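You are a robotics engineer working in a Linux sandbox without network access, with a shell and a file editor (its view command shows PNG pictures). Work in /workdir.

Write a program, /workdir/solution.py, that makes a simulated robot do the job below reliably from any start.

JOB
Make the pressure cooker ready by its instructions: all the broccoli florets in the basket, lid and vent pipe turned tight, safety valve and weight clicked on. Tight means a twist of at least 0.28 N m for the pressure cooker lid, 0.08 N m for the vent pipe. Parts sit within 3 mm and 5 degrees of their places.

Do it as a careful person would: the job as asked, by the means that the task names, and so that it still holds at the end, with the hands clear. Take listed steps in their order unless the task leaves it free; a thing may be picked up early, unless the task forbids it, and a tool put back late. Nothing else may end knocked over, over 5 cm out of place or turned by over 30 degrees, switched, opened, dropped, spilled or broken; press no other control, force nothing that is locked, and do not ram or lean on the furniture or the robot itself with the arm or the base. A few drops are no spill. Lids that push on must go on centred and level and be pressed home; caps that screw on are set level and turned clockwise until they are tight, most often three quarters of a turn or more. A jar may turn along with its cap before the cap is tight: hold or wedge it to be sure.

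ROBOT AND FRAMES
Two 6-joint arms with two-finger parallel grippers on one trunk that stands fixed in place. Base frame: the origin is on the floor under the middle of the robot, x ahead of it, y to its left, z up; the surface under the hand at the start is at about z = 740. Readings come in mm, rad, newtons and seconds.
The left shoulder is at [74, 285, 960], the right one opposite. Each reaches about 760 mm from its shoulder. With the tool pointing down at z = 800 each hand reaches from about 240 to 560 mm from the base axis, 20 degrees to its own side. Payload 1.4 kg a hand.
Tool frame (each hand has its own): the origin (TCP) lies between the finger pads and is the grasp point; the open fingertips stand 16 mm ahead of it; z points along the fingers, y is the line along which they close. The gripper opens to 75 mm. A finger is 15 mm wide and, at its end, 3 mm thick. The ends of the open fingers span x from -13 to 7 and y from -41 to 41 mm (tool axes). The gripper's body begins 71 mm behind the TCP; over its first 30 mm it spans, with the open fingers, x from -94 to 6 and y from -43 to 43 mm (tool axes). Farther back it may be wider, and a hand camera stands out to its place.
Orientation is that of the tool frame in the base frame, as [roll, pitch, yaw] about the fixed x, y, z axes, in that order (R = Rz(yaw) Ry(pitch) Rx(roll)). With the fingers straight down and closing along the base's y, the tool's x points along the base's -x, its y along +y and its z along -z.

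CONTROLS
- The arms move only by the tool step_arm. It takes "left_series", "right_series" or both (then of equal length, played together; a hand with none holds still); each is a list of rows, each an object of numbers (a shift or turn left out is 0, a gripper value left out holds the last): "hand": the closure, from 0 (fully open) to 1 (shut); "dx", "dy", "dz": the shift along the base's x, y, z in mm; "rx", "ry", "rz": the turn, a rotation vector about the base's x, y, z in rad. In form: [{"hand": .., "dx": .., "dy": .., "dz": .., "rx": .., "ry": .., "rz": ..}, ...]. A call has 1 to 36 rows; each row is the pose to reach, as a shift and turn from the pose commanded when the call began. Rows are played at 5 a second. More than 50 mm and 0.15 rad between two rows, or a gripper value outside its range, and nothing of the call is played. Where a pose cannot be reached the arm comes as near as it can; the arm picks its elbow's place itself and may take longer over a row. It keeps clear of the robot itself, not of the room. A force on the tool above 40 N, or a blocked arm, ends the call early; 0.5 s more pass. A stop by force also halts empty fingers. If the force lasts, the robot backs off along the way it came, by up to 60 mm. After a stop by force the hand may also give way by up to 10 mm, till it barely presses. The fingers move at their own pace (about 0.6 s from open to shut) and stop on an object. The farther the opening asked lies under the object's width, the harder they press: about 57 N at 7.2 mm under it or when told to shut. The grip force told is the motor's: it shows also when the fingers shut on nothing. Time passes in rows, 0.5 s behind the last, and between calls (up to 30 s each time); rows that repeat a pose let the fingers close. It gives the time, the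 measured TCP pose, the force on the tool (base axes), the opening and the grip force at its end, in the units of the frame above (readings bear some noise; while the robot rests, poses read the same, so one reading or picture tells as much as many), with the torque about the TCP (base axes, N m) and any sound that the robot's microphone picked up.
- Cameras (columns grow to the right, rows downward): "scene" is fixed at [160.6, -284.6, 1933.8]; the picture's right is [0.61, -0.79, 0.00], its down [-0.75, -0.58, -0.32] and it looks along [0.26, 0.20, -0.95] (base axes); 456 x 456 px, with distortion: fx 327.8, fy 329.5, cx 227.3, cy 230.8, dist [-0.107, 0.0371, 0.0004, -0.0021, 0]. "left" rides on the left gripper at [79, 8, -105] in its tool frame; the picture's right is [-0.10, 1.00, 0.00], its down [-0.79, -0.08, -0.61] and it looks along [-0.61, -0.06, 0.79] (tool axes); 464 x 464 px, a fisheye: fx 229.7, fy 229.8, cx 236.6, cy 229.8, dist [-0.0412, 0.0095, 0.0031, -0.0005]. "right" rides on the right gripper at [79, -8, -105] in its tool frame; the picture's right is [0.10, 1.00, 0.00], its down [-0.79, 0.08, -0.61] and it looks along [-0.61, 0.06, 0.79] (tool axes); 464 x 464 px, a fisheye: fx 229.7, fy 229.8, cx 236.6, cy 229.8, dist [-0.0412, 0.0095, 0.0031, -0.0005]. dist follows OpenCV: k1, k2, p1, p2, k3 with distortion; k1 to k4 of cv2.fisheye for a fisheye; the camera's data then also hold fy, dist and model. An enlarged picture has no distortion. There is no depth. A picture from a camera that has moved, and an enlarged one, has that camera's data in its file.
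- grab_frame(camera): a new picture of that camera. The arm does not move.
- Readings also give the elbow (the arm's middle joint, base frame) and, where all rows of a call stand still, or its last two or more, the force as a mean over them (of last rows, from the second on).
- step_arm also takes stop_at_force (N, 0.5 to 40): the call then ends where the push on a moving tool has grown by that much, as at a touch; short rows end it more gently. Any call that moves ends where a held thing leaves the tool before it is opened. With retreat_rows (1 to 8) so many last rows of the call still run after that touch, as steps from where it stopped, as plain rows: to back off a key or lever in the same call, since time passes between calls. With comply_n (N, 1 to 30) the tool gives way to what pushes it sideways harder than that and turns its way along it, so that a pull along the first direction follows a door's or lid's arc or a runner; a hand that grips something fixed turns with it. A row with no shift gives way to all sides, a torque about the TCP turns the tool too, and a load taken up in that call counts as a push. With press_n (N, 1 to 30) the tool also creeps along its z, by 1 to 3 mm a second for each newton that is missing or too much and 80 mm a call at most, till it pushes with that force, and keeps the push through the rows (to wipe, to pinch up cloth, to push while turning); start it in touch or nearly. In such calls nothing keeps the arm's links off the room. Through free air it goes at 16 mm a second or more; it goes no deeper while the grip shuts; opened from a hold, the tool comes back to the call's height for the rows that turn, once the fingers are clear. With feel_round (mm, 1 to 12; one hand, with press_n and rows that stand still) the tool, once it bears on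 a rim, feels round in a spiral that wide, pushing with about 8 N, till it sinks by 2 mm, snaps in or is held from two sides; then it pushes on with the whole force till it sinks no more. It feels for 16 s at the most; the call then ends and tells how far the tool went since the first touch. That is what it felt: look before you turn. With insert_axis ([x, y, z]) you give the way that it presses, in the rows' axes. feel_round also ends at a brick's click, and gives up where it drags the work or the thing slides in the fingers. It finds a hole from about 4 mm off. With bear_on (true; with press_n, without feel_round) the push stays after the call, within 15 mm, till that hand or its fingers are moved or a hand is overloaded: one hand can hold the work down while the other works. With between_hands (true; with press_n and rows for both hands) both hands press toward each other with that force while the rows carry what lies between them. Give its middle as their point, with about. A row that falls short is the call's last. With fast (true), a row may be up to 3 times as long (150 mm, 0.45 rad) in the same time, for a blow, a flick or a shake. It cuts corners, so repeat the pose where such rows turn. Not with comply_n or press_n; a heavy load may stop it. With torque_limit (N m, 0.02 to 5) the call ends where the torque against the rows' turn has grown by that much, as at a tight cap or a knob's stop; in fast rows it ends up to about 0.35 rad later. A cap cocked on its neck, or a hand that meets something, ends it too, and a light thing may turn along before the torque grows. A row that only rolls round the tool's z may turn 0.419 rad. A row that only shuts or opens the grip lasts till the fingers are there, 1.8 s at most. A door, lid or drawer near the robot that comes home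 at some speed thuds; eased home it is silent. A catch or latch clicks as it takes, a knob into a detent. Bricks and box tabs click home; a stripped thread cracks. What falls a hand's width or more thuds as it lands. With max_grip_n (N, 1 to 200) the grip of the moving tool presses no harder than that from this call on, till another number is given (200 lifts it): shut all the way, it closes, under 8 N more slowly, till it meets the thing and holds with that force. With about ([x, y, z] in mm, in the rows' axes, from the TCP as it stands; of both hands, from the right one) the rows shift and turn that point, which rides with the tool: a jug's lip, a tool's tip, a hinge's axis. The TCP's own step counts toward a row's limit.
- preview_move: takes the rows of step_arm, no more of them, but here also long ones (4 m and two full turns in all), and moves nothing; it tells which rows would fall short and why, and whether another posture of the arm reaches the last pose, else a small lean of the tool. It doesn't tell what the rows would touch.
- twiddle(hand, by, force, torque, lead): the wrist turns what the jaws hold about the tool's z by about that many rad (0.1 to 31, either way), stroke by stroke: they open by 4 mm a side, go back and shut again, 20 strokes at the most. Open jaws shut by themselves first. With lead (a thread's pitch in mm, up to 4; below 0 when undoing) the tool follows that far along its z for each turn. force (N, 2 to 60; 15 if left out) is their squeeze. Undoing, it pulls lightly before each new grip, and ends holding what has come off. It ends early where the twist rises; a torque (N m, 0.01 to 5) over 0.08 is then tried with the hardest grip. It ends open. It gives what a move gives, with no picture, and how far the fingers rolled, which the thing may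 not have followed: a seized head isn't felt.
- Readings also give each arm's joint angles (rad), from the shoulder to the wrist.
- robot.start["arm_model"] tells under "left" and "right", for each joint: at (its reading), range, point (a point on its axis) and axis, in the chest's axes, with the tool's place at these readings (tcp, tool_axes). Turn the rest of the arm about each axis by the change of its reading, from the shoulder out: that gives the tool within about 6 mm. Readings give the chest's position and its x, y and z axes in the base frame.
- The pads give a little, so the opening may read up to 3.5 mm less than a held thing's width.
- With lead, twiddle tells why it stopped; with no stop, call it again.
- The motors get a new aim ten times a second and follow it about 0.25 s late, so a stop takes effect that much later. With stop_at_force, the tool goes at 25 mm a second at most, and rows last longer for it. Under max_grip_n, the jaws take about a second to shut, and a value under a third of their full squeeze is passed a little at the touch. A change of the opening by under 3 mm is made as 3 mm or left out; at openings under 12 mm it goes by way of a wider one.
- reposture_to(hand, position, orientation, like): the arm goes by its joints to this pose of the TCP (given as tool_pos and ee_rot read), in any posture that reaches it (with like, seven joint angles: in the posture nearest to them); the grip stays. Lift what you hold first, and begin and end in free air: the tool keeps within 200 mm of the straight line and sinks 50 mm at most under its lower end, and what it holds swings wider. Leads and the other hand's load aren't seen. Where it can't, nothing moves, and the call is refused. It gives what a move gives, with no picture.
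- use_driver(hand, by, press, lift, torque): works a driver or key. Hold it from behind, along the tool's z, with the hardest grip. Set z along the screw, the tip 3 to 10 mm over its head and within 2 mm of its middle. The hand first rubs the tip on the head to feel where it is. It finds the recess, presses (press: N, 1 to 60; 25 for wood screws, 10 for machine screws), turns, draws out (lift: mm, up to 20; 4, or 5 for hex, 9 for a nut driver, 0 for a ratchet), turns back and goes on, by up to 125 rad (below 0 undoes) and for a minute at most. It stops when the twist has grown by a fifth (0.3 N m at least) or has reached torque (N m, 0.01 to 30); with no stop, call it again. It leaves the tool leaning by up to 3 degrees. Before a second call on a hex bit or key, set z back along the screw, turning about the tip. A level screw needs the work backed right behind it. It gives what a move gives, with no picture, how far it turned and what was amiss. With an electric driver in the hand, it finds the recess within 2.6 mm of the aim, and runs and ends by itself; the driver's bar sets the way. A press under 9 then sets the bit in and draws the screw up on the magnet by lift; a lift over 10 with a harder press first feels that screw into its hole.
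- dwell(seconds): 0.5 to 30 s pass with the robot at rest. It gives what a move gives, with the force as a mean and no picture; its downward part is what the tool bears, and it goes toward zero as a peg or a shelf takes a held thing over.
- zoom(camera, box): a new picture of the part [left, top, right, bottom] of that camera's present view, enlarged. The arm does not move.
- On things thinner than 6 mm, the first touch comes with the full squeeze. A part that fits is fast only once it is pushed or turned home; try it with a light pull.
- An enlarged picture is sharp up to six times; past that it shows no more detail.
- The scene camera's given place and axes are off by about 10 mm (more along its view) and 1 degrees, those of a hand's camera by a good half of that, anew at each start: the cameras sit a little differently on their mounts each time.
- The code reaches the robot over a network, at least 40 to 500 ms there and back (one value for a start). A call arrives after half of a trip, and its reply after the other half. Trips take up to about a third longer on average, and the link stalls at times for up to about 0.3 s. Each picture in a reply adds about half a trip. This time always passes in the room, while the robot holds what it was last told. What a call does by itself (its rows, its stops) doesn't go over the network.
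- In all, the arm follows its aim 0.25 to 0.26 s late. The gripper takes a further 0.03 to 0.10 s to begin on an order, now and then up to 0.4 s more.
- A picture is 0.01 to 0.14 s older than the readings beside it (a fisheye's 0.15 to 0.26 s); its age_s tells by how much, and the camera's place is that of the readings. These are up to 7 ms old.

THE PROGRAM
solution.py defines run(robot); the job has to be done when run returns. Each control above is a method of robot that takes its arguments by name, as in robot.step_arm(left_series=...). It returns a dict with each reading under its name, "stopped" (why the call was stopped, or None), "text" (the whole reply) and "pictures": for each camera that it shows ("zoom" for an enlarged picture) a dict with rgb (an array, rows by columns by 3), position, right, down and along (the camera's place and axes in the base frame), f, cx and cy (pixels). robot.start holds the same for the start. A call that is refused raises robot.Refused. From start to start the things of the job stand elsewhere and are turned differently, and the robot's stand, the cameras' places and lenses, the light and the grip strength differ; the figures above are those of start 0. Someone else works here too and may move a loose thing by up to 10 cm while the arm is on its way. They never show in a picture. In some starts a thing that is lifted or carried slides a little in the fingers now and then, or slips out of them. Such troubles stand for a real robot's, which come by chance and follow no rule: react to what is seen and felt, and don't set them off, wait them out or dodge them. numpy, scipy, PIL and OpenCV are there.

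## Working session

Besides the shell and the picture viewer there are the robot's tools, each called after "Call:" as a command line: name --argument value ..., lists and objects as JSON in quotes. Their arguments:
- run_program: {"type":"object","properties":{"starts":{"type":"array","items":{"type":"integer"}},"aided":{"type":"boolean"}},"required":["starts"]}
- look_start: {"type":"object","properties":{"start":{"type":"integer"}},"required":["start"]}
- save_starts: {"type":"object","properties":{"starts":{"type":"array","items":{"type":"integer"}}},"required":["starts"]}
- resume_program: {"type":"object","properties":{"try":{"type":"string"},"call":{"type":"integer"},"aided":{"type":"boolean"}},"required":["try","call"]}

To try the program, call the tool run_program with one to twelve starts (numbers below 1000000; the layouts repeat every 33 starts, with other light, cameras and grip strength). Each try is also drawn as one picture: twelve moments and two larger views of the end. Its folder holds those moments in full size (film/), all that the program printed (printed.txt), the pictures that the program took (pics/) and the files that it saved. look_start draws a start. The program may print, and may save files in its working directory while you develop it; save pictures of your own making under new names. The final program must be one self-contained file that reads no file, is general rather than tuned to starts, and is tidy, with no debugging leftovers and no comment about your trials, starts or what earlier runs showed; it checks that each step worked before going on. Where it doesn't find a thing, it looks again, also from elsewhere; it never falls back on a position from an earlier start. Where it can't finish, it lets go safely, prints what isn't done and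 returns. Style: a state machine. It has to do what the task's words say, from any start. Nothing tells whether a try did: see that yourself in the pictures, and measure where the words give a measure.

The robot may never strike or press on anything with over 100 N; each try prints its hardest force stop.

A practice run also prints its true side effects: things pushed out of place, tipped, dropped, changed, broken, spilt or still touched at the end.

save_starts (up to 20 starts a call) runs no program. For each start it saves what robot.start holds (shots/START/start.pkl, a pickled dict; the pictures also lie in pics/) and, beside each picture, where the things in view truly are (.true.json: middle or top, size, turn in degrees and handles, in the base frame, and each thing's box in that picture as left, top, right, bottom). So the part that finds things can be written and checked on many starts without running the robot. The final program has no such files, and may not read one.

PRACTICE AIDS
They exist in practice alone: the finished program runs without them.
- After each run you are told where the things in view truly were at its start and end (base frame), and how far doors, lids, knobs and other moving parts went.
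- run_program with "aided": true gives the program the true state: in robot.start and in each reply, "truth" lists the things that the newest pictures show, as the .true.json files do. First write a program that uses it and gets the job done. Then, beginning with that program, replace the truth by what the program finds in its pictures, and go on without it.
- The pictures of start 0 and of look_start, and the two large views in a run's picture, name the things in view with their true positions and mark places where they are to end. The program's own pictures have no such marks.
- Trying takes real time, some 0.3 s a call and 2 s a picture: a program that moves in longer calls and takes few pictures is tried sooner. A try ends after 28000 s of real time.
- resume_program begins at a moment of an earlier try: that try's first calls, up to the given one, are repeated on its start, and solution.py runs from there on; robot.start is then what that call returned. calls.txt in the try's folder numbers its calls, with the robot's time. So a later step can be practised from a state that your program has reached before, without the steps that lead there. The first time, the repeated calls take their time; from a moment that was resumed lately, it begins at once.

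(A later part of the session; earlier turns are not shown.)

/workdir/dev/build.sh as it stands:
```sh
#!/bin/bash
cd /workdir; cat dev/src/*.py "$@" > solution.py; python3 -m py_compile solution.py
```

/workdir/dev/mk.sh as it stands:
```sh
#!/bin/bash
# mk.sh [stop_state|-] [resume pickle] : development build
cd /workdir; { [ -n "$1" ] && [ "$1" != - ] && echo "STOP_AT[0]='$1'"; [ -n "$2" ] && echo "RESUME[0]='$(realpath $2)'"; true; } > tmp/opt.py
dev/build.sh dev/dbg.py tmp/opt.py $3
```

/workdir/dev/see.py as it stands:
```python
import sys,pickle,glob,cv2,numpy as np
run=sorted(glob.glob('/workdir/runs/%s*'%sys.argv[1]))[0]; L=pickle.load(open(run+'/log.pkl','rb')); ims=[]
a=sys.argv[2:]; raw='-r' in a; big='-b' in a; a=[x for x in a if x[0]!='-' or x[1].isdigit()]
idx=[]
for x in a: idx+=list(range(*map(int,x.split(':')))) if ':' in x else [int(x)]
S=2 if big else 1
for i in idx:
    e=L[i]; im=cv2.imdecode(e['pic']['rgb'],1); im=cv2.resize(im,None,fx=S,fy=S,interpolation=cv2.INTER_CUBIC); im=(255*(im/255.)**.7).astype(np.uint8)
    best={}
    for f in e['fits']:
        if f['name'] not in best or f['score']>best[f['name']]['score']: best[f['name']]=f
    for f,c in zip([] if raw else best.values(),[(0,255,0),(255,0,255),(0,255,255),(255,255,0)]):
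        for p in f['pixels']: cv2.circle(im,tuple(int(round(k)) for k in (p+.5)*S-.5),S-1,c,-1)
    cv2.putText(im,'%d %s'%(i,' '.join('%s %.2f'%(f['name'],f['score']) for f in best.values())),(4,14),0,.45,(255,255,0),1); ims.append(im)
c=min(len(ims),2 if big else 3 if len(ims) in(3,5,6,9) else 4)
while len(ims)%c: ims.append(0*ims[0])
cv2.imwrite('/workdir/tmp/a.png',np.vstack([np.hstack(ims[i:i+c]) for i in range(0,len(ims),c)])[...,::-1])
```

```bash
cd /workdir && dev/mk.sh - && python3 -c "
import ast;ast.parse(open('solution.py').read())" && grep -n "measure_in_pot\|seen_through" solution.py
```

```text
(no output)
```

Call:
run_program --starts '[40,9,43,37]' --aided true

```text
start 40: the program ran to its end; ended at 1067 s after 625 calls; force stops 4, the hardest at 48 N; side effects: none; picture: runs/027_start40/film.png
truly, at the start (base frame, mm): pressure cooker pot middle [620.0, 160.0, 797.0], turned -90.0 degrees; steamer trivet middle [508.0, 383.0, 752.0], turned -85.0 degrees; steamer basket middle [485.0, -40.0, 777.0], turned -90.0 degrees; broccoli floret middle [430.0, 235.0, 768.0], turned -90.0 degrees; broccoli floret middle [430.0, 160.0, 769.0], turned -90.0 degrees; broccoli floret middle [412.0, 84.0, 768.0], turned -36.0 degrees; sealing ring middle [574.0, -219.0, 759.0], turned -84.0 degrees; pressure cooker lid middle [665.0, 478.0, 769.0], turned -56.0 degrees; safety valve middle [398.0, 560.0, 750.0], turned -125.0 degrees; vent pipe middle [420.0, -239.0, 748.0], turned -170.0 degrees; pressure weight middle [378.0, -192.0, 756.0], turned -21.0 degrees; valve holder middle [460.0, 510.0, 744.0], turned -90.0 degrees; cream prep board middle [435.0, 160.0, 744.0], turned -90.0 degrees; long drying board middle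 [574.0, -219.0, 747.0], turned -84.0 degrees
truly, at the end (base frame, mm): pressure cooker pot middle [430.0, 406.0, 797.0], turned -164.0 degrees; pressure cooker lid middle [430.0, 406.0, 874.0], turned -124.0 degrees; safety valve middle [459.0, 449.0, 882.0], turned -45.0 degrees; vent pipe middle [401.0, 363.0, 890.0], turned -167.0 degrees; pressure weight middle [401.0, 363.0, 905.0], turned 168.0 degrees; long drying board middle [574.0, -219.0, 747.0], turned -84.0 degrees
Trouble: the right arm was stopped: stopped in row 5 (right hand): the force on the tool passed its limit at 48 N (the readings are from after the stop); the commanded pose is now the measured one.
Trouble: the right arm was stopped: stopped in row 4 (right hand): the force on the tool passed its limit at 40 N (the readings are from after the stop); the commanded pose is now the measured one.
Trouble: the right arm was stopped: stopped in row 4 (right hand): the force on the tool passed its limit at 47 N (the readings are from after the stop); the commanded pose is now the measured one.
Trouble: the weight slipped out of the fingers.
Done.

start 9: the program ran to its end; ended at 662 s after 360 calls; force stops 0; side effects: none; picture: runs/027_start9/film.png
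truly, at the start (base frame, mm): pressure cooker pot middle [570.0, 10.0, 797.0], turned -90.0 degrees; steamer trivet middle [430.0, 210.0, 752.0], turned -70.0 degrees; steamer basket middle [435.0, -190.0, 777.0], turned -90.0 degrees; broccoli floret middle [365.0, 79.0, 768.0], turned -90.0 degrees; broccoli floret middle [365.0, 4.0, 769.0], turned -90.0 degrees; broccoli floret middle [365.0, -71.0, 768.0], turned -90.0 degrees; sealing ring middle [587.0, -361.0, 759.0], turned -89.0 degrees; pressure cooker lid middle [671.0, 343.0, 769.0], turned -40.0 degrees; safety valve middle [351.0, 377.0, 750.0], turned -7.0 degrees; vent pipe middle [397.0, -333.0, 748.0], turned -175.0 degrees; pressure weight middle [449.0, -391.0, 756.0], turned -154.0 degrees; cream prep board middle [370.0, 4.0, 744.0], turned -90.0 degrees; valve holder middle [410.0, 360.0, 744.0], turned -90.0 degrees
truly, at the end (base frame, mm): pressure cooker pot middle [418.0, 245.0, 797.0], turned -7.0 degrees; steamer basket middle [418.0, 245.0, 808.0], turned -48.0 degrees; broccoli floret middle [364.0, 78.0, 768.0], turned -91.0 degrees; broccoli floret middle [410.0, 145.0, 762.0], turned 7.0 degrees; broccoli floret middle [381.0, 251.0, 794.0], turned -89.0 degrees; sealing ring middle [587.0, -361.0, 759.0], turned -89.0 degrees; pressure cooker lid middle [671.0, 343.0, 769.0], turned -40.0 degrees; safety valve middle [351.0, 377.0, 750.0], turned -7.0 degrees; vent pipe middle [397.0, -333.0, 748.0], turned -175.0 degrees; pressure weight middle [449.0, -391.0, 756.0], turned -154.0 degrees; valve holder middle [410.0, 360.0, 744.0], turned -90.0 degrees
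Trouble: the left arm was stopped: stopped in row 19 (left hand): the held thing left the tool; the commanded pose is now the measured one.
Trouble: the floret cannot be made out.
Trouble: the floret cannot be made out.
Trouble: the floret cannot be made out.
Not done: florets in the basket, sealing ring on the pot, lid on the pot, lid turned tight, vent pipe turned tight, safety valve clicked on, weight clicked on

start 43: the program ran to its end; ended at 1147 s after 674 calls; force stops 0; side effects: none; picture: runs/027_start43/film.png
truly, at the start (base frame, mm): pressure cooker pot middle [478.0, 98.0, 797.0], turned 178.0 degrees; steamer trivet middle [325.0, 311.0, 752.0], turned -71.0 degrees; steamer basket middle [297.0, -121.0, 777.0], turned -94.0 degrees; broccoli floret middle [271.0, 182.0, 768.0], turned -90.0 degrees; broccoli floret middle [272.0, 107.0, 769.0], turned -90.0 degrees; broccoli floret middle [272.0, 32.0, 768.0], turned -90.0 degrees; sealing ring middle [513.0, -219.0, 759.0], turned -76.0 degrees; pressure cooker lid middle [543.0, 340.0, 769.0], turned -70.0 degrees; safety valve middle [227.0, 453.0, 750.0], turned -38.0 degrees; vent pipe middle [338.0, -234.0, 748.0], turned -5.0 degrees; pressure weight middle [333.0, -318.0, 756.0], turned -5.0 degrees; cream prep board middle [276.0, 107.0, 744.0], turned -90.0 degrees; long drying board middle [513.0, -219.0, 747.0], turned -76.0 degrees; valve holder middle [310.0, 460.0, 744.0], turned -90.0 degrees
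truly, at the end (base frame, mm): pressure cooker pot middle [427.0, 296.0, 797.0], turned 176.0 degrees; pressure cooker lid middle [427.0, 296.0, 874.0], turned -128.0 degrees; safety valve middle [459.0, 337.0, 882.0], turned -16.0 degrees; vent pipe middle [394.0, 256.0, 888.0], turned 69.0 degrees; pressure weight middle [394.0, 256.0, 903.0], turned 30.0 degrees; valve holder middle [311.0, 466.0, 744.0], turned -87.0 degrees; long drying board middle [508.0, -220.0, 747.0], turned -76.0 degrees; cream prep board middle [272.0, 103.0, 744.0], turned -90.0 degrees
Trouble: the left arm was stopped: stopped in row 8 (left hand): the held thing left the tool; the commanded pose is now the measured one.
Trouble: the left arm was stopped: stopped in row 8 (left hand): the held thing left the tool; the commanded pose is now the measured one.
Trouble: the fingers missed the vent pipe.
Done.

start 37: the program ran to its end; ended at 1333 s after 807 calls; force stops 0; side effects: none; picture: runs/027_start37/film.png
truly, at the start (base frame, mm): pressure cooker pot middle [520.0, 60.0, 797.0], turned -90.0 degrees; steamer trivet middle [377.0, 272.0, 752.0], turned -78.0 degrees; steamer basket middle [373.0, -147.0, 777.0], turned -89.0 degrees; broccoli floret middle [330.0, 135.0, 768.0], turned -90.0 degrees; broccoli floret middle [276.0, 70.0, 764.0], turned 106.0 degrees; broccoli floret middle [345.0, -25.0, 768.0], turned -169.0 degrees; sealing ring middle [586.0, -204.0, 759.0], turned -75.0 degrees; pressure cooker lid middle [720.0, 348.0, 769.0], turned 140.0 degrees; safety valve middle [522.0, 322.0, 750.0], turned 68.0 degrees; vent pipe middle [405.0, -336.0, 748.0], turned -108.0 degrees; pressure weight middle [353.0, -319.0, 756.0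], turned 45.0 degrees; valve holder middle [360.0, 410.0, 744.0], turned -90.0 degrees; cream prep board middle [335.0, 60.0, 744.0], turned -90.0 degrees
truly, at the end (base frame, mm): pressure cooker pot middle [374.0, 301.0, 797.0], turned 1.0 degrees; pressure cooker lid middle [374.0, 301.0, 874.0], turned 47.0 degrees; safety valve middle [339.0, 262.0, 882.0], turned 33.0 degrees; vent pipe middle [409.0, 339.0, 888.0], turned 16.0 degrees; pressure weight middle [409.0, 339.0, 903.0], turned -178.0 degrees; valve holder middle [360.0, 410.0, 744.0], turned -90.0 degrees
Trouble: the left arm was stopped: stopped in row 3 (left hand): the held thing left the tool; the commanded pose is now the measured one.
Trouble: the left arm was stopped: stopped in row 3 (left hand): the held thing left the tool; the commanded pose is now the measured one.
Trouble: the left arm was stopped: stopped in row 4 (left hand): the held thing left the tool; the commanded pose is now the measured one.
Trouble: the right arm was stopped: stopped in row 5 (right hand): the held thing left the tool; the commanded pose is now the measured one.
Trouble: the safety valve cannot be made out.
Trouble: the safety valve cannot be made out.
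Done.
```

```bash
cd /workdir; grep -v '^   #' runs/027_start40/debug.txt | cut -c1-190 | sed -n 1,200p
```

```text
== look_around call 0 cpu 0
== draw_lid call 32 cpu 13
== clear_way call 32 cpu 13
   way [418. 402.] 372.4944026425095 ['trivet']
   plan trivet: left cost 10.8 lean 16 roll -36 spot (array([463., 663., 740.]), '')
   shut 3.5 force 50.6 moved [-0.1  0.   0.2] F [ 1.3  0.3 -1.1]
== slide_pot call 52 cpu 14
   shut 15.7 force 51.2 moved [ 1.2 -1.3 -0.7] F [-3.1  0.5  0.4]
   lag [-15.9   7.    0. ] [ 5.1 -0.7  0.4]
   lag [ 1.9 -4.   4.4] [ 7.2  1.  -0.2]
   lag [-2.7 -2.6  2.1] [-2.1  0.5 -0.2]
== put_trivet call 68 cpu 15
   plan trivet: left cost 4.6 lean 10 roll -2 spot None
   shut 3.5 force 51.1 moved [-0.  -0.2  0.8] F [ 2.7  3.3 -0.2]
   seated trivet [2.6 0.6 5.2] 0.2197271500797079
   shut 3.5 force 51.3 moved [-0.2  0.1 -0.3] F [-0.3 -0.2  2.2]
   seated trivet [-0.5  1.   4.3] 0.2642398643351763
== put_basket call 113 cpu 16
   plan basket: left cost 3.8 lean 20 roll -1 spot None
   shut 16.6 force 50.9 moved [-0.5 -0.5  0.6] F [ 2.8 -2.2 -0.5]
   seated basket [ 0.6 -0.2 29.7] 0.2719003104832991
== put_florets call 138 cpu 17
   plan floret: left cost 1.2 lean 0 roll 54 spot None
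   shut 42.2 force 7.9 moved [ 0.1 -0.2 -0.7] F [-0.9  0.4  0. ]
   greens 748
== put_florets call 161 cpu 18
   plan floret: left cost 6.5 lean 0 roll -10 spot None
   shut 41.3 force 5.5 moved [ 0.9 -0.6 -0.4] F [-2.4  1.3 -0.1]
   greens 1656
== put_florets call 184 cpu 18
   plan floret: left cost 7.2 lean 0 roll 6 spot None
   shut 44.8 force 4.3 moved [ 1.  -0.7  1.2] F [1.2 0.6 0.3]
   greens 2664
== put_florets call 214 cpu 19
   seated basket [ 1.1 -0.2 31.5] 0.1756973851860229
== put_ring call 216 cpu 19
   plan ring: right cost 20.7 lean 0 roll 31 spot (array([445., 114., 748.]), '')
   shut 7.4 force 25.8 moved [ 1.4  1.7 -2.8] F [2.9 0.9 1. ]
   plan ring: left cost 3.8 lean 0 roll -22 spot None
   shut 7.4 force 37.2 moved [0.8 0.2 1.1] F [1.2 0.3 0.5]
   seated ring [  1.3  -0.9 110.9] 0.12640527413488578
== put_lid call 263 cpu 20
   plan lid: left cost 18.8 lean 52 roll -28 spot (array([625., 222., 740.]), '')
   shut 42.9 force 50.6 moved [0.1 0.1 0.7] F [3.1 0.6 0. ]
   plan lid: left cost 4.3 lean 30 roll -2 spot None
   shut 42.9 force 50.9 moved [-0.6  0.  -0.9] F [-2.   0.   0.6]
   pot past lid [ 2.6 -0.2  1. ]
   lid down at 109.06558507719876 [0.  0.  1.9] None
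   lid [  0.    0.  106.8] 0.8741356506816044 -19.630754510487392
== tighten_lid call 308 cpu 22
   shut 42.9 force 51.3 moved [ 0.2 -0.4 -0. ] F [-5.2 -2.1 -0.1]
   !! stopped left stopped in row 30 (left hand): the torque grew by the amount asked; the commanded pose is now the measured one
   twisted 100.03776328357463 230.0 100.03776328357463
   !! stopped left stopped in row 6 (left hand): the torque grew by the amount asked; the commanded pose is now the measured one
   again 100.32310256043323
   lid [  0.    0.  103.7] 0.787317960334958 -117.9615274215723
== put_pipe call 322 cpu 23
   plan vent pipe: right cost 16.8 lean 45 roll 0 spot (array([427.,  87., 748.]), '')
   plan vent pipe: right cost 20.3 lean 45 roll 1 spot (array([427.,  87., 748.]), '')
   !! stopped right stopped in row 5 (right hand): the force on the tool passed its limit at 48 N (the readings are from after the stop); the commanded pose is now the measured one
Trouble: the right arm was stopped: stopped in row 5 (right hand): the force on the tool passed its limit at 48 N (the readings are from after the stop); the commanded pose is now the measur
== recover call 335 cpu 28
   lid [  0.    0.  103.9] 0.7489191141451905 -117.96104153958798
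== put_pipe call 340 cpu 28
   plan vent pipe: right cost 18.9 lean 46 roll 0 spot (array([427.,  87., 748.]), '')
   !! stopped right stopped in row 4 (right hand): the force on the tool passed its limit at 40 N (the readings are from after the stop); the commanded pose is now the measured one
Trouble: the right arm was stopped: stopped in row 4 (right hand): the force on the tool passed its limit at 40 N (the readings are from after the stop); the commanded pose is now the measur
== recover call 348 cpu 30
   lid [  0.    0.  103.8] 0.7735119566535799 -117.96152627737095
== put_pipe call 353 cpu 30
   plan vent pipe: right cost 19.1 lean 46 roll -0 spot (array([427.,  87., 748.]), '')
   !! stopped right stopped in row 4 (right hand): the force on the tool passed its limit at 47 N (the readings are from after the stop); the commanded pose is now the measured one
Trouble: the right arm was stopped: stopped in row 4 (right hand): the force on the tool passed its limit at 47 N (the readings are from after the stop); the commanded pose is now the measur
== recover call 360 cpu 33
   lid [  0.    0.  103.7] 0.7547567655280872 -117.96122959553857
== put_pipe call 365 cpu 33
   plan vent pipe: right cost 18.8 lean 46 roll 1 spot (array([427.,  87., 748.]), '')
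   !! stopped right stopped in row 1 (right hand): the force on the tool passed its limit at 43 N (the readings are from after the stop); the commanded pose is now the measured one
   shut 18.2 force 50.5 moved [1.5 0.3 1.5] F [1.1 0.  0.3]
   plan vent pipe: left cost 0.1 lean 0 roll 0 spot None
   shut 7.7 force 50.5 moved [ 0.1 -1.2  0.7] F [-0.9  0.1 -0.1]
   miss [-5.1  1.1 12.3] [-1.9  1.9] 0.0
   miss [ 3.  -4.7 15.6] [ 0.3 -0.1] 0.43
   miss [-0.7  1.7 12.8] [ 0.9 -1.1] 0.15
   miss [ 1.3  0.1 12.6] [ 0.6 -1.4] 0.56
   miss [-0.4  0.8 15.8] [-0.2  0.5] 0.63
   miss [ 1.9  0.6 16.3] [-0.2  0.6] 0.58
   on lid [-1.4  1.2 -0.5] z 920.6 [403.6 354.4] F [ 1.5 -0.1  9.6] T [ -40. -100.   30.] roll -1 open 7.4
   miss [ 0.7 -2.7 19.4] [-0.2 -0.2] 0.51
   miss [-1.8  0.3 15.1] [ 0.3 -0.1] 0.66
   miss [-0.7 -0.1 14.5] [-0.1  0.1] 0.63
   ~~ ['the left tool went since the first touch: [-0.1, 0.1, -0.8]']
   on lid [ 0.6  0.6 -7.4] z 913.7 [404.5 358.3] F [ 2.1 -1.2 10.5] T [170. -90.  20.] roll -3 open 7.4
   sits vent pipe [ 0.9 -1.1  6.4] 0.3715435148767658 0.53
   shut 7.4 force 51.1 moved [ 0.3 -0.1  0.9] F [2.2 1.2 0.7]
   twisted 207.81151798937222 225.0 207.81151798937222
   shut 16.0 force 51.0 moved [-1.6 -0.1  0.1] F [0.2 0.6 0.5]
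   !! stopped left stopped in row 15 (left hand): the torque grew by the amount asked; the commanded pose is now the measured one
   twisted 88.83525416954389 230.0 296.6467721589161
   again 102.80577814487255
   shut 16.3 force 51.0 moved [-1.5  0.2  0.4] F [ 0.4 -0.5  0.1]
   !! stopped left stopped in row 7 (left hand): the torque grew by the amount asked; the commanded pose is now the measured one
   twisted 25.750288929690228 230.0 336.367585063935
   !! stopped left stopped in row 8 (left hand): the torque grew by the amount asked; the commanded pose is now the measured one
   again 30.45113644184631
   lid [  0.    0.  103.6] 0.7894816841066375 -124.40996524965973
   sits vent pipe [-1.2 -1.2  0.6] 0.7794023811825007 0.42
== put_valve call 478 cpu 41
   plan safety valve: left cost 1.6 lean 0 roll 3 spot None
   shut 15.7 force 50.8 moved [-0.  -0.4 -0.3] F [-0.4  0.6  2.5]
   miss [ 1.1 -0.4 20.2] [-1.8 -1.3] 0.5
   miss [-2.3  0.  15.8] [-1.1 -0.1] 0.46
   miss [-1.2 -0.7 16.8] [-0.4  0.1] 0.45
   miss [ 0.2  1.7 14.2] [-0.4 -0.1] 0.49
   miss [ 0.7 -1.1 16.4] [-0.3  0.2] 0.51
   miss [-0.4 -0.3 14.8] [ 0.1 -0.2] 0.45
   on lid [-1.6 -0.7 -2.7] z 900.1 [462.7 447.4] F [ 0.8 -0.2  1.2] T [  0.  10. -10.] roll 86 open 16.6
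   sits safety valve [-0.2  0.8 -1.1] 0.4858000252394506 0.76
   ~~ ['heard: snap']
   pressed z 907.6 [463.9 446. ] F [-1.7  2.2 18.8] T [120. -20. -20.] roll 88 open 0.0
   sits safety valve [-0.1  0.6 -1.6] 0.5507506404661252 0.68
== put_weight call 522 cpu 43
   plan weight: right cost 13.0 lean 0 roll 2 spot (array([400., -30., 740.]), '')
   shut 28.8 force 50.3 moved [-0.2 -0.5  0.3] F [1.  0.8 0.4]
   plan weight: left cost 2.2 lean 0 roll 50 spot None
   shut 29.1 force 50.8 moved [0.  0.2 0.2] F [ 0.5 -1.1 -0.9]
Trouble: the weight slipped out of the fingers.
== recover call 557 cpu 47
   shut 16.0 force 50.7 moved [0.  0.1 0.1] F [ 1.1 -1.  -1.3]
   lid [  0.   0. 104.] 0.9151268857690622 -123.11133790756453
== put_weight call 562 cpu 47
   plan weight: left cost 2.1 lean 0 roll -51 spot None
   shut 28.5 force 51.1 moved [-0.2 -0.4 -0.1] F [ 1.9 -1.6  1.8]
   miss [-2.3 -0.4 21.9] [-0.4 -0.7] 0.3
   miss [ 1.1 -0.4 15.3] [0.5 1.5] 0.36
   miss [-0.6  0.9 15.3] [0.1 0.3] 0.38
   miss [-0.   3.  15.1] [ 0.1 -0. ] 0.43
   miss [-0.  1. 15.] [-0.1 -0.1] 0.39
   miss [ 0.8 -0.9 13.3] [-0.5 -2.3] 0.39
   !! stopped left stopped in row 5 (left hand): the force on the tool changed by as much as was asked; the commanded pose now lies on the row's line, as far along as the tool got
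   on lid [-1.  -5.2  2.6] z 924.6 [408.4 364.7] F [-1.5  0.1 -0.4] T [-30.  70.  10.] roll 45 open 28.5
   miss [-0.5  0.5 19.6] [0.1 0.8] 0.34
   ~~ ['the left tool went since the first touch: [-0.4, 0.1, 0.1]']
   on lid [ -0.2   0.9 -11.5] z 908.4 [405.3 361.4] F [-0.1  0.8  7.4] T [50. 50. 60.] roll 44 open 28.5
   sits weight [ 0.6 -0.1  2.9] 0.41682242197261066 0.48
   ~~ ['heard: snap']
   pressed z 939.1 [404.6 359.6] F [ 0.8  3.4 21.4] T [ 80. -20.   0.] roll 48 open 0.0
   sits weight [-0.9 -0.1  0.4] 0.5746389719231274 0.43
== finish call 622 cpu 54
Done.
```

```bash
cd /workdir && ls runs/027_start40 | head -30; for r in runs/02[2467]_start*; do echo $r $(grep -h "twisted\|again\|== put_pipe\|== put_valve" $r/debug.txt | awk '/put_pipe/{p=1} /put_valve/{p=0} p&&/twisted/{printf "%d ", $4} p&&/again/{printf "(+%d) ", $2}'); done; grep -n "^== put_pipe call 322" -A14 runs/027_start40/debug.txt | cut -c1-200
```

```text
calls.txt
debug.txt
film
film.png
log.pkl
pics
printed.txt
solution.py
state_000_look_around.pkl
state_032_clear_way.pkl
state_032_draw_lid.pkl
state_052_slide_pot.pkl
state_068_put_trivet.pkl
state_113_put_basket.pkl
state_138_put_florets.pkl
state_161_put_florets.pkl
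state_184_put_florets.pkl
state_214_put_florets.pkl
state_216_put_ring.pkl
state_263_put_lid.pkl
state_308_tighten_lid.pkl
state_322_put_pipe.pkl
state_335_recover.pkl
state_340_put_pipe.pkl
state_348_recover.pkl
state_353_put_pipe.pkl
state_360_recover.pkl
state_365_put_pipe.pkl
state_478_put_valve.pkl
state_522_put_weight.pkl
runs/022_start11 214 429 645 853 1061 1108 (+48)
runs/022_start2 215 431 647 863 1074 (+211)
runs/022_start33 215 430 646 862 1077 1093 (+17)
runs/022_start8
runs/024_start1
runs/024_start3 216 432 640 848 1056 1087 (+31)
runs/024_start4
runs/024_start41 208 416 624 840 1047 1083 (+37)
runs/024_start5 215 431 647 863 1078 1114 (+37)
runs/024_start6 207 416 623 831 1039 1068 (+30) 1075 (+6)
runs/026_start10 216 431 647 863 1076 (+214)
runs/026_start34 207 415 623 838 1054 1071 (+17)
runs/026_start7
runs/026_start9
runs/027_start37 216 432 648 864 1072 1104 (+32)
runs/027_start40 207 296 (+102) 336 (+30)
runs/027_start43 207 423 639 855 1071 1096 (+26)
runs/027_start9
180:== put_pipe call 322 cpu 23
181-   #81 pipe s0.22 v1.00 at [ 420.2 -243.9  739.8] tilt [-0.1 -0.2] d [ 1.2 -0.4 -0.2] true [420.0, -239.0, 748.0] y-170 t90 err [ 0.1 -5.   7.8]
182-   #81 pipe s0.59 v1.00 at [ 431.8 -241.2  748.6] tilt [-56.6  -9.2] d [-3.2  2.3  0.1] true [420.0, -239.0, 748.0] y-170 t90 err [-4.  -4.8  0.7]
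183-   plan vent pipe: right cost 16.8 lean 45 roll 0 spot (array([427.,  87., 748.]), '')
184-   #82 pipe s0.55 v1.00 at [ 455.2 -237.3  741.7] tilt [-56.4  -9.9] d [23.4  3.9 -7. ] true [420.0, -239.0, 748.0] y-170 t90 err [19.4 -1.1 -6.4]
185-   plan vent pipe: right cost 20.3 lean 45 roll 1 spot (array([427.,  87., 748.]), '')
186-   #83 pipe s0.54 v1.00 at [ 452.3 -238.1  742.9] tilt [-56.3 -10.8] d [-2.9 -0.8  1.2] true [420.0, -239.0, 748.0] y-170 t90 err [16.5 -2.1 -5.2]
187-   #84 pipe s0.59 v1.00 at [ 449.9 -237.9  746. ] tilt [-56.5  -9.4] d [-2.4  0.3  3.1] true [420.0, -239.0, 748.0] y-170 t90 err [14.1 -1.5 -2.2]
188-   !! stopped right stopped in row 5 (right hand): the force on the tool passed its limit at 48 N (the readings are from after the stop); the commanded pose is now the measured one
189-Trouble: the right arm was stopped: stopped in row 5 (right hand): the force on the tool passed its limit at 48 N (the readings are from after the stop); the commanded pose is now the measured one
190-== recover call 335 cpu 28
191-   #85 lid s0.53 v0.97 at [428.7 401.9 844.6] tilt [ 0.7 -0.4] d [ 0.4 -1.9  0.1] true [424.0, 406.0, 874.0] y-118 t0 err [ 5.1 -4.2 -0.4]
192-   lid [  0.    0.  103.9] 0.7489191141451905 -117.96104153958798
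193-== put_pipe call 340 cpu 28
194-   plan vent pipe: right cost 18.9 lean 46 roll 0 spot (array([427.,  87., 748.]), '')
```

View /workdir/runs/027_start40/film.png

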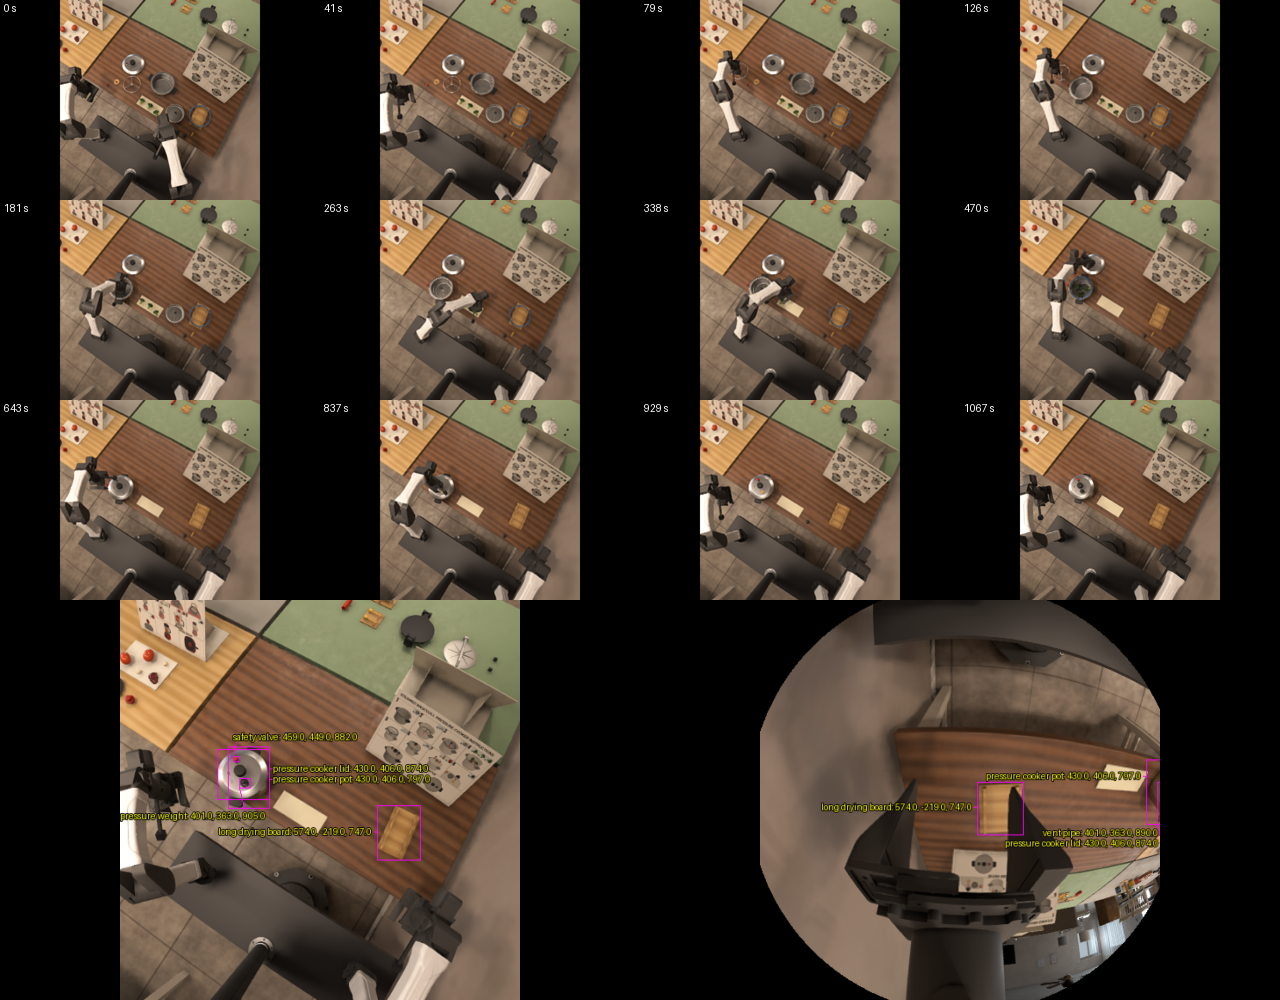

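```bash
cd /workdir && sed -n 326,337p runs/027_start40/calls.txt | cut -c1-330; grep -n "^== put_pipe call 365" -A42 runs/027_start40/debug.txt | cut -c1-170; python3 dev/see.py 027_start40 81:85
```

```text
326 572.6 s step_arm
327 572.8 s zoom
328 574.4 s step_arm
329 578.0 s step_arm
330 578.1 s zoom
331 580.2 s step_arm
332 581.5 s step_arm
333 582.7 s step_arm
334 582.8 s zoom
335 584.6 s step_arm
336 586.2 s step_arm
337 588.1 s step_arm
211:== put_pipe call 365 cpu 33
212-   plan vent pipe: right cost 18.8 lean 46 roll 1 spot (array([427.,  87., 748.]), '')
213-   #92 pipe s0.55 v1.00 at [ 454.2 -236.3  741.3] tilt [-56.2 -11. ] d [ 4.2  2.9 -4.6] true [420.0, -239.0, 748.0] y-170 t90 err [18.5 -0.3 -6.8]
214-   #93 pipe s0.62 v1.00 at [ 449.4 -238.7  746.1] tilt [-56.5  -9.7] d [-4.8 -2.4  4.8] true [420.0, -239.0, 748.0] y-170 t90 err [13.6 -2.4 -2.1]
215-   !! stopped right stopped in row 1 (right hand): the force on the tool passed its limit at 43 N (the readings are from after the stop); the commanded pose is now th
216-   shut 18.2 force 50.5 moved [1.5 0.3 1.5] F [1.1 0.  0.3]
217-   #94 pipe s0.65 v0.82 at [ 447.2 -238.4  775.6] tilt [-56.5  -9.5] d [-1.5  0.4 -1.4] true [422.0, -238.0, 776.0] y11 t90 err [ 9.5 -3.  -0.8]
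218-   #94 pipe s0.54 v0.86 at [ 448.8 -238.   775.6] tilt [-56.4  -9.3] d [-0.2  0.7 -3.5] true [422.0, -238.0, 776.0] y11 t90 err [11.  -2.6 -1.4]
219-   #94 pipe s0.61 v0.84 at [ 446.9 -238.5  775.6] tilt [-56.3 -10.5] d [-1.3  0.4  0.6] true [422.0, -238.0, 776.0] y11 t90 err [ 9.2 -3.4 -0. ]
220-   #94 pipe s0.76 v0.85 at [ 440.4 -239.9  775.2] tilt [-55.5  -9.8] d [-6.9 -0.8  3.1] true [422.0, -238.0, 776.0] y11 t90 err [ 2.9 -4.6  2.1]
221-   #95 pipe s0.69 v0.79 at [424.3  87.5 777.5] tilt [ 0.1 -0.2] d [0.1 0.1 3.2] true [424.0, 92.0, 791.0] y161 t10 err [ 0.3 -4.5  2.5]
222-   #95 pipe s0.70 v0.79 at [423.4  87.8 777.4] tilt [ 4.5 -1.9] d [ 0.5 -0.1  3.3] true [424.0, 92.0, 791.0] y161 t10 err [ 0.7 -4.7  2.3]
223-   #95 pipe s0.65 v0.81 at [424.5  87.3 776.5] tilt [-1.8  0.7] d [-1.   0.3  1.9] true [424.0, 92.0, 791.0] y161 t10 err [-0.  -4.5  1.5]
224-   #95 pipe s0.66 v0.81 at [423.1  87.8 776.5] tilt [ 6.  -2.3] d [ 2.3 -0.9  2.4] true [424.0, 92.0, 791.0] y161 t10 err [ 0.8 -4.8  1.4]
225-   #95 pipe s0.65 v0.76 at [424.5  87.2 777.5] tilt [-6.7  0.7] d [-2.9  1.   2.2] true [424.0, 92.0, 791.0] y161 t10 err [-1.3 -4.6  2.4]
226-   plan vent pipe: left cost 0.1 lean 0 roll 0 spot None
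227-   #96 pipe s0.67 v1.00 at [425.8  86.  745.1] tilt [ 0.7 -0.1] d [-1.2 -1.  -2.9] true [425.0, 91.0, 764.0] y162 t0 err [ 1.  -5.  -2.9]
228-   #96 pipe s0.67 v1.00 at [425.9  86.  745. ] tilt [ 0.7 -0.1] d [-1.1 -1.  -3. ] true [425.0, 91.0, 764.0] y162 t0 err [ 1.1 -5.  -3. ]
229-   #96 pipe s0.66 v1.00 at [425.7  86.1 745.4] tilt [ 0.7 -0. ] d [-1.3 -0.9 -2.6] true [425.0, 91.0, 764.0] y162 t0 err [ 0.9 -4.9 -2.6]
230-   #97 pipe s0.64 v1.00 at [425.5  85.7 746.7] tilt [ 0.7 -0.1] d [-0.5 -0.3  1.6] true [425.0, 91.0, 764.0] y162 t0 err [ 0.7 -5.3 -1.3]
231-   #97 pipe s0.63 v1.00 at [425.5  85.7 746.7] tilt [ 0.7 -0.1] d [-0.5 -0.3  1.6] true [425.0, 91.0, 764.0] y162 t0 err [ 0.7 -5.3 -1.3]
232-   shut 7.7 force 50.5 moved [ 0.1 -1.2  0.7] F [-0.9  0.1 -0.1]
233-   #98 pipe s0.67 v0.66 at [426.   85.5 777.1] tilt [0.8 0.5] d [ 0.4 -0.3  2.1] true [426.0, 91.0, 794.0] y162 t0 err [ 0.2 -5.4 -0.9]
234-   #98 pipe s0.56 v0.67 at [426.1  85.5 777.3] tilt [-1.5  1.7] d [-1.3  0.8  2.2] true [426.0, 91.0, 794.0] y162 t0 err [-0.3 -5.1 -0.7]
235-   #98 pipe s0.67 v0.66 at [426.2  85.4 776.7] tilt [1.1 0.3] d [ 2.4 -1.4  1.5] true [426.0, 91.0, 794.0] y162 t0 err [ 0.5 -5.5 -1.4]
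236-   #99 lid s0.60 v0.84 at [428.4 403.3 845.4] tilt [ 0.9 -0.7] d [-0.6  1.5  1. ] true [424.0, 406.0, 874.0] y-118 t0 err [ 4.9 -3.1  0.4]
237-   #100 pipe s0.41 v0.70 at [400.6 353.1 892.9] tilt [-1.8 -1. ] d [-1.7 -0.3 -5.2] true [398.0, 356.0, 906.0] y-153 t1 err [ 2.1 -3.2  2.9]
238-   miss [-5.1  1.1 12.3] [-1.9  1.9] 0.0
239-   #101 pipe s0.42 v0.70 at [408.6 356.9 896.3] tilt [ 0.8 -0.5] d [ 0.2  0.1 -0.6] true [406.0, 360.0, 910.0] y-153 t2 err [ 2.9 -3.2  2.3]
240-   miss [ 3.  -4.7 15.6] [ 0.3 -0.1] 0.43
241-   #102 pipe s0.47 v0.71 at [401.1 358.1 894.3] tilt [ 1.5 -0.7] d [ 0.3  0.3 -0.4] true [399.0, 361.0, 909.0] y-156 t2 err [ 2.5 -3.1  1.3]
242-   #102 pipe s0.48 v0.71 at [401.4 358.2 893.3] tilt [ 2.3 -0.7] d [ 2.9  0.7 -1.6] true [399.0, 361.0, 909.0] y-156 t2 err [ 3.  -3.   0.3]
243-   miss [-0.7  1.7 12.8] [ 0.9 -1.1] 0.15
244-   #103 pipe s0.52 v0.71 at [403.1 358.5 895.1] tilt [ 0.9 -1. ] d [ 0.1 -0.  -0.1] true [400.0, 362.0, 911.0] y-156 t1 err [ 3.4 -3.8  0. ]
245-   #103 pipe s0.47 v0.73 at [404.1 358.8 893.3] tilt [-2.4 -1.3] d [-1.3 -0.1 -1.9] true [400.0, 362.0, 911.0] y-156 t1 err [ 3.5 -3.6 -1.7]
246-   #103 pipe s0.57 v0.70 at [403.9 358.7 893.1] tilt [ 2.3 -1.1] d [ 3.4  0.6 -2.3] true [400.0, 362.0, 911.0] y-156 t1 err [ 4.5 -3.6 -1.9]
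247-   #103 stud s0.56 v0.22 at [403.8 356.7 880.5] tilt [ 0.8 -0.7] d [ 0.9 -1.1  0. ] 
248-   miss [ 1.3  0.1 12.6] [ 0.6 -1.4] 0.56
249-   #104 pipe s0.62 v0.70 at [402.5 357.9 896. ] tilt [ 0.6 -0.4] d [ 0.  -0.1  0. ] true [398.0, 361.0, 914.0] y-158 t1 err [ 4.7 -3.2 -2. ]
250-   #104 pipe s0.62 v0.70 at [402.3 357.9 896.4] tilt [ 0.4 -0.5] d [-2.8 -0.4  0.3] true [398.0, 361.0, 914.0] y-158 t1 err [ 4.4 -3.3 -1.6]
251-   #104 pipe s0.61 v0.70 at [402.6 357.9 895.6] tilt [ 0.9 -0.5] d [ 2.8  0.3 -0.4] true [398.0, 361.0, 914.0] y-158 t1 err [ 4.9 -3.2 -2.4]
252-   #104 stud s0.63 v0.20 at [404.3 357.1 880.5] tilt [ 0.9 -0.7] d [ 1.3 -0.8  0. ] 
253-   miss [-0.4  0.8 15.8] [-0.2  0.5] 0.63
```

View /workdir/tmp/a.png

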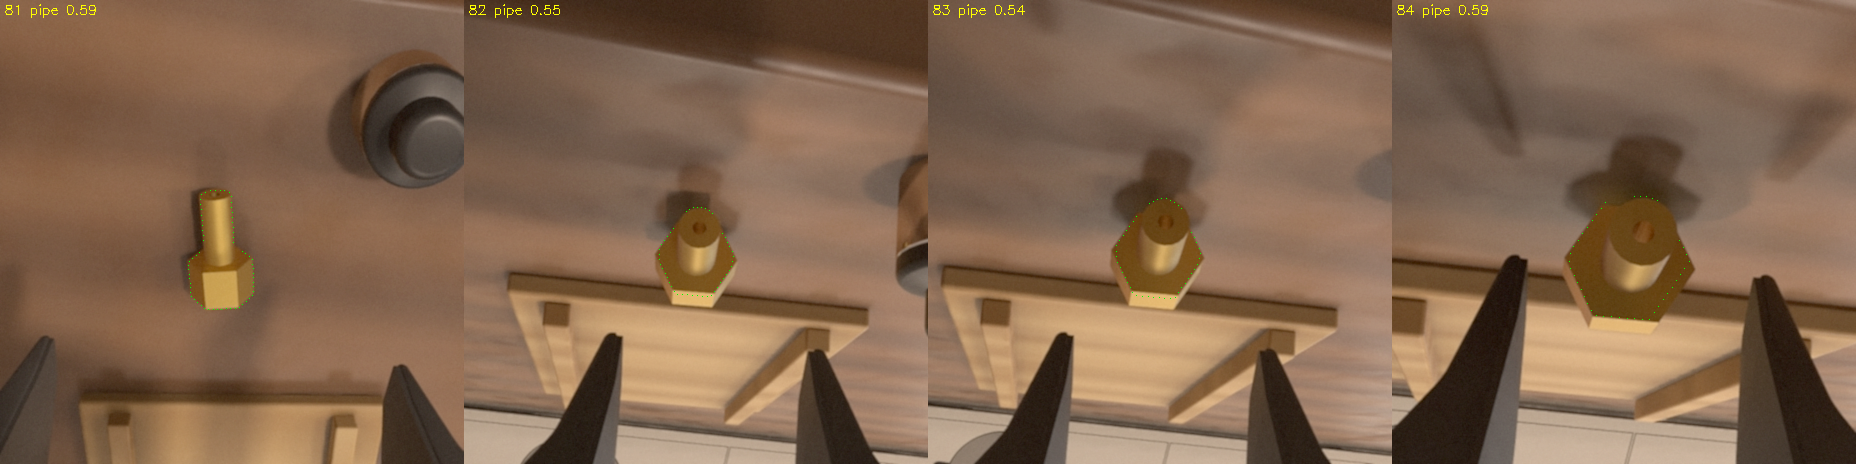

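```bash
cd /workdir && grep -n "^== put_pipe call 365" -A110 runs/027_start40/debug.txt | sed -n 44,110p | cut -c1-150 | awk '!seen[$2]++ || $2 !~ /^#/'; python3 dev/see.py 027_start40 99:117
```

```text
254-   #105 pipe s0.65 v0.70 at [405.  357.6 897. ] tilt [ 0.  -0.5] d [-0.1 -0.   0.4] true [400.0, 362.0, 914.0] y-159 t1 err [ 5.  -4.6 -1. ]
259-   miss [ 1.9  0.6 16.3] [-0.2  0.6] 0.58
260-   #106 lid s0.62 v0.82 at [428.9 402.  844.5] tilt [ 0.8 -0.4] d [ 0.6 -0.4 -0.9] true [424.0, 406.0, 874.0] y-118 t0 err [ 5.3 -4.2 -0.5]
261-   #107 pipe s0.59 v0.70 at [403.1 355.1 879.2] tilt [ 0.3 -1.1] d [-0.1  0.   0.3] true [399.0, 359.0, 897.0] y-157 t1 err [ 4.2 -4.2 -1.9]
265-   on lid [-1.4  1.2 -0.5] z 920.6 [403.6 354.4] F [ 1.5 -0.1  9.6] T [ -40. -100.   30.] roll -1 open 7.4
266-   #108 lid s0.61 v0.88 at [428.  402.5 845.1] tilt [ 0.7 -0.1] d [-1.1  0.6  0.6] true [424.0, 406.0, 874.0] y-118 t0 err [ 4.3 -3.5  0.1]
267-   #109 pipe s0.64 v0.68 at [406.4 355.5 900.2] tilt [ 0.6 -0.4] d [ 0.1 -0.   0.1] true [402.0, 359.0, 917.0] y-158 t0 err [ 4.6 -3.6 -0.8]
272-   miss [ 0.7 -2.7 19.4] [-0.2 -0.2] 0.51
273-   #110 pipe s0.64 v0.70 at [402.5 355.6 895.9] tilt [0.8 0.2] d [-0.2 -0.   0.3] true [399.0, 358.0, 912.0] y-158 t0 err [ 3.7 -2.4 -0.1]
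278-   miss [-1.8  0.3 15.1] [ 0.3 -0.1] 0.66
279-   #111 pipe s0.64 v0.70 at [403.5 356.2 895.2] tilt [ 0.6 -0. ] d [ 0.   0.  -0.1] true [399.0, 360.0, 912.0] y-158 t0 err [ 4.6 -3.8 -0.8]
283-   miss [-0.7 -0.1 14.5] [-0.1  0.1] 0.63
284-   ~~ ['the left tool went since the first touch: [-0.1, 0.1, -0.8]']
285-   #112 lid s0.63 v0.80 at [427.9 403.7 844.5] tilt [ 0.9 -0.3] d [-0.4  0.8 -0.6] true [424.0, 406.0, 874.0] y-118 t0 err [ 4.4 -2.4 -0.5]
286-   #113 pipe s0.50 v0.72 at [403.4 358.3 872.5] tilt [2.1 0.2] d [-0.   0.2  0.1] true [400.0, 360.0, 891.0] y-157 t0 err [ 4.  -1.6 -2.5]
290-   on lid [ 0.6  0.6 -7.4] z 913.7 [404.5 358.3] F [ 2.1 -1.2 10.5] T [170. -90.  20.] roll -3 open 7.4
291-   #114 lid s0.56 v0.76 at [428.9 403.9 845.1] tilt [ 0.5 -0.4] d [0.7 0.2 0.6] true [424.0, 406.0, 874.0] y-118 t0 err [ 5.1 -2.3  0.1]
292-   #115 pipe s0.53 v1.00 at [402.9 357.2 877.2] tilt [ 0.2 -0.3] d [-1.3 -0.3  3.9] true [400.0, 360.0, 891.0] y-157 t0 err [ 2.9 -2.9  2.2]
293-   sits vent pipe [ 0.9 -1.1  6.4] 0.3715435148767658 0.53
294-   #116 pipe s0.61 v1.00 at [402.5 359.  870.8] tilt [0.5 0.3] d [-0.4  1.8 -6.4] true [400.0, 360.0, 891.0] y-157 t0 err [ 2.6 -1.  -4.2]
296-   #117 pipe s0.57 v1.00 at [404.3 356.6 875.1] tilt [-0.4  0.3] d [ 1.7 -2.5  4.3] true [400.0, 360.0, 891.0] y-157 t0 err [ 4.2 -3.4  0.1]
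298-   shut 7.4 force 51.1 moved [ 0.3 -0.1  0.9] F [2.2 1.2 0.7]
299-   twisted 207.81151798937222 225.0 207.81151798937222
300-   #118 pipe s0.56 v1.00 at [401.5 360.  868.1] tilt [ 0.4 -0.1] d [-2.7  3.3 -7. ] true [400.0, 360.0, 890.0] y-8 t0 err [ 1.7 -0.1 -5.9]
301-   #119 pipe s0.44 v1.00 at [401.5 362.  867.6] tilt [-0.  -0.6] d [-0.2  2.  -0.5] true [400.0, 360.0, 890.0] y-8 t0 err [ 1.5  1.8 -6.4]
302-   shut 16.0 force 51.0 moved [-1.6 -0.1  0.1] F [0.2 0.6 0.5]
303-   !! stopped left stopped in row 15 (left hand): the torque grew by the amount asked; the commanded pose is now the measured one
304-   twisted 88.83525416954389 230.0 296.6467721589161
305-   again 102.80577814487255
306-   #120 pipe s0.54 v1.00 at [400.4 361.8 863.4] tilt [0.7 0.2] d [-1.  -0.1 -4.2] true [400.0, 360.0, 890.0] y-125 t0 err [  0.6   1.9 -10.6]
308-   #121 pipe s0.38 v1.00 at [400.3 363.  864.5] tilt [ 0.2 -1. ] d [-0.4  1.3  1. ] true [400.0, 360.0, 890.0] y-125 t0 err [ 0.3  2.8 -9.5]
309-   shut 16.3 force 51.0 moved [-1.5  0.2  0.4] F [ 0.4 -0.5  0.1]
310-   !! stopped left stopped in row 7 (left hand): the torque grew by the amount asked; the commanded pose is now the measured one
311-   twisted 25.750288929690228 230.0 336.367585063935
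312-   !! stopped left stopped in row 8 (left hand): the torque grew by the amount asked; the commanded pose is now the measured one
313-   again 30.45113644184631
314-   #122 lid s0.55 v1.00 at [434.1 403.1 844.4] tilt [ 0.7 -0.4] d [ 5.1 -0.7 -0.7] true [430.0, 406.0, 874.0] y-124 t0 err [ 4.4 -3.1 -0.6]
315-   lid [  0.    0.  103.6] 0.7894816841066375 -124.40996524965973
316-   #123 lid s0.55 v0.74 at [436.  403.2 844.9] tilt [ 0.1 -0.5] d [1.7 0.2 0.5] true [430.0, 406.0, 874.0] y-124 t0 err [ 6.  -3.1 -0.1]
317-   #124 pipe s0.37 v1.00 at [405.7 360.7 871.3] tilt [-0.2  1. ] d [-0.7  1.   0.9] true [401.0, 363.0, 890.0] y-167 t0 err [ 4.7 -2.  -2.7]
318-   sits vent pipe [-1.2 -1.2  0.6] 0.7794023811825007 0.42
319-== put_valve call 478 cpu 41
320-   #125 valve s0.76 v1.00 at [403.  557.5 737.3] tilt [ 0.  -0.1] d [-0.5 -0.6 -2.7] true [398.0, 560.0, 750.0] y-125 t0 err [ 5.  -2.5 -2.7]
```

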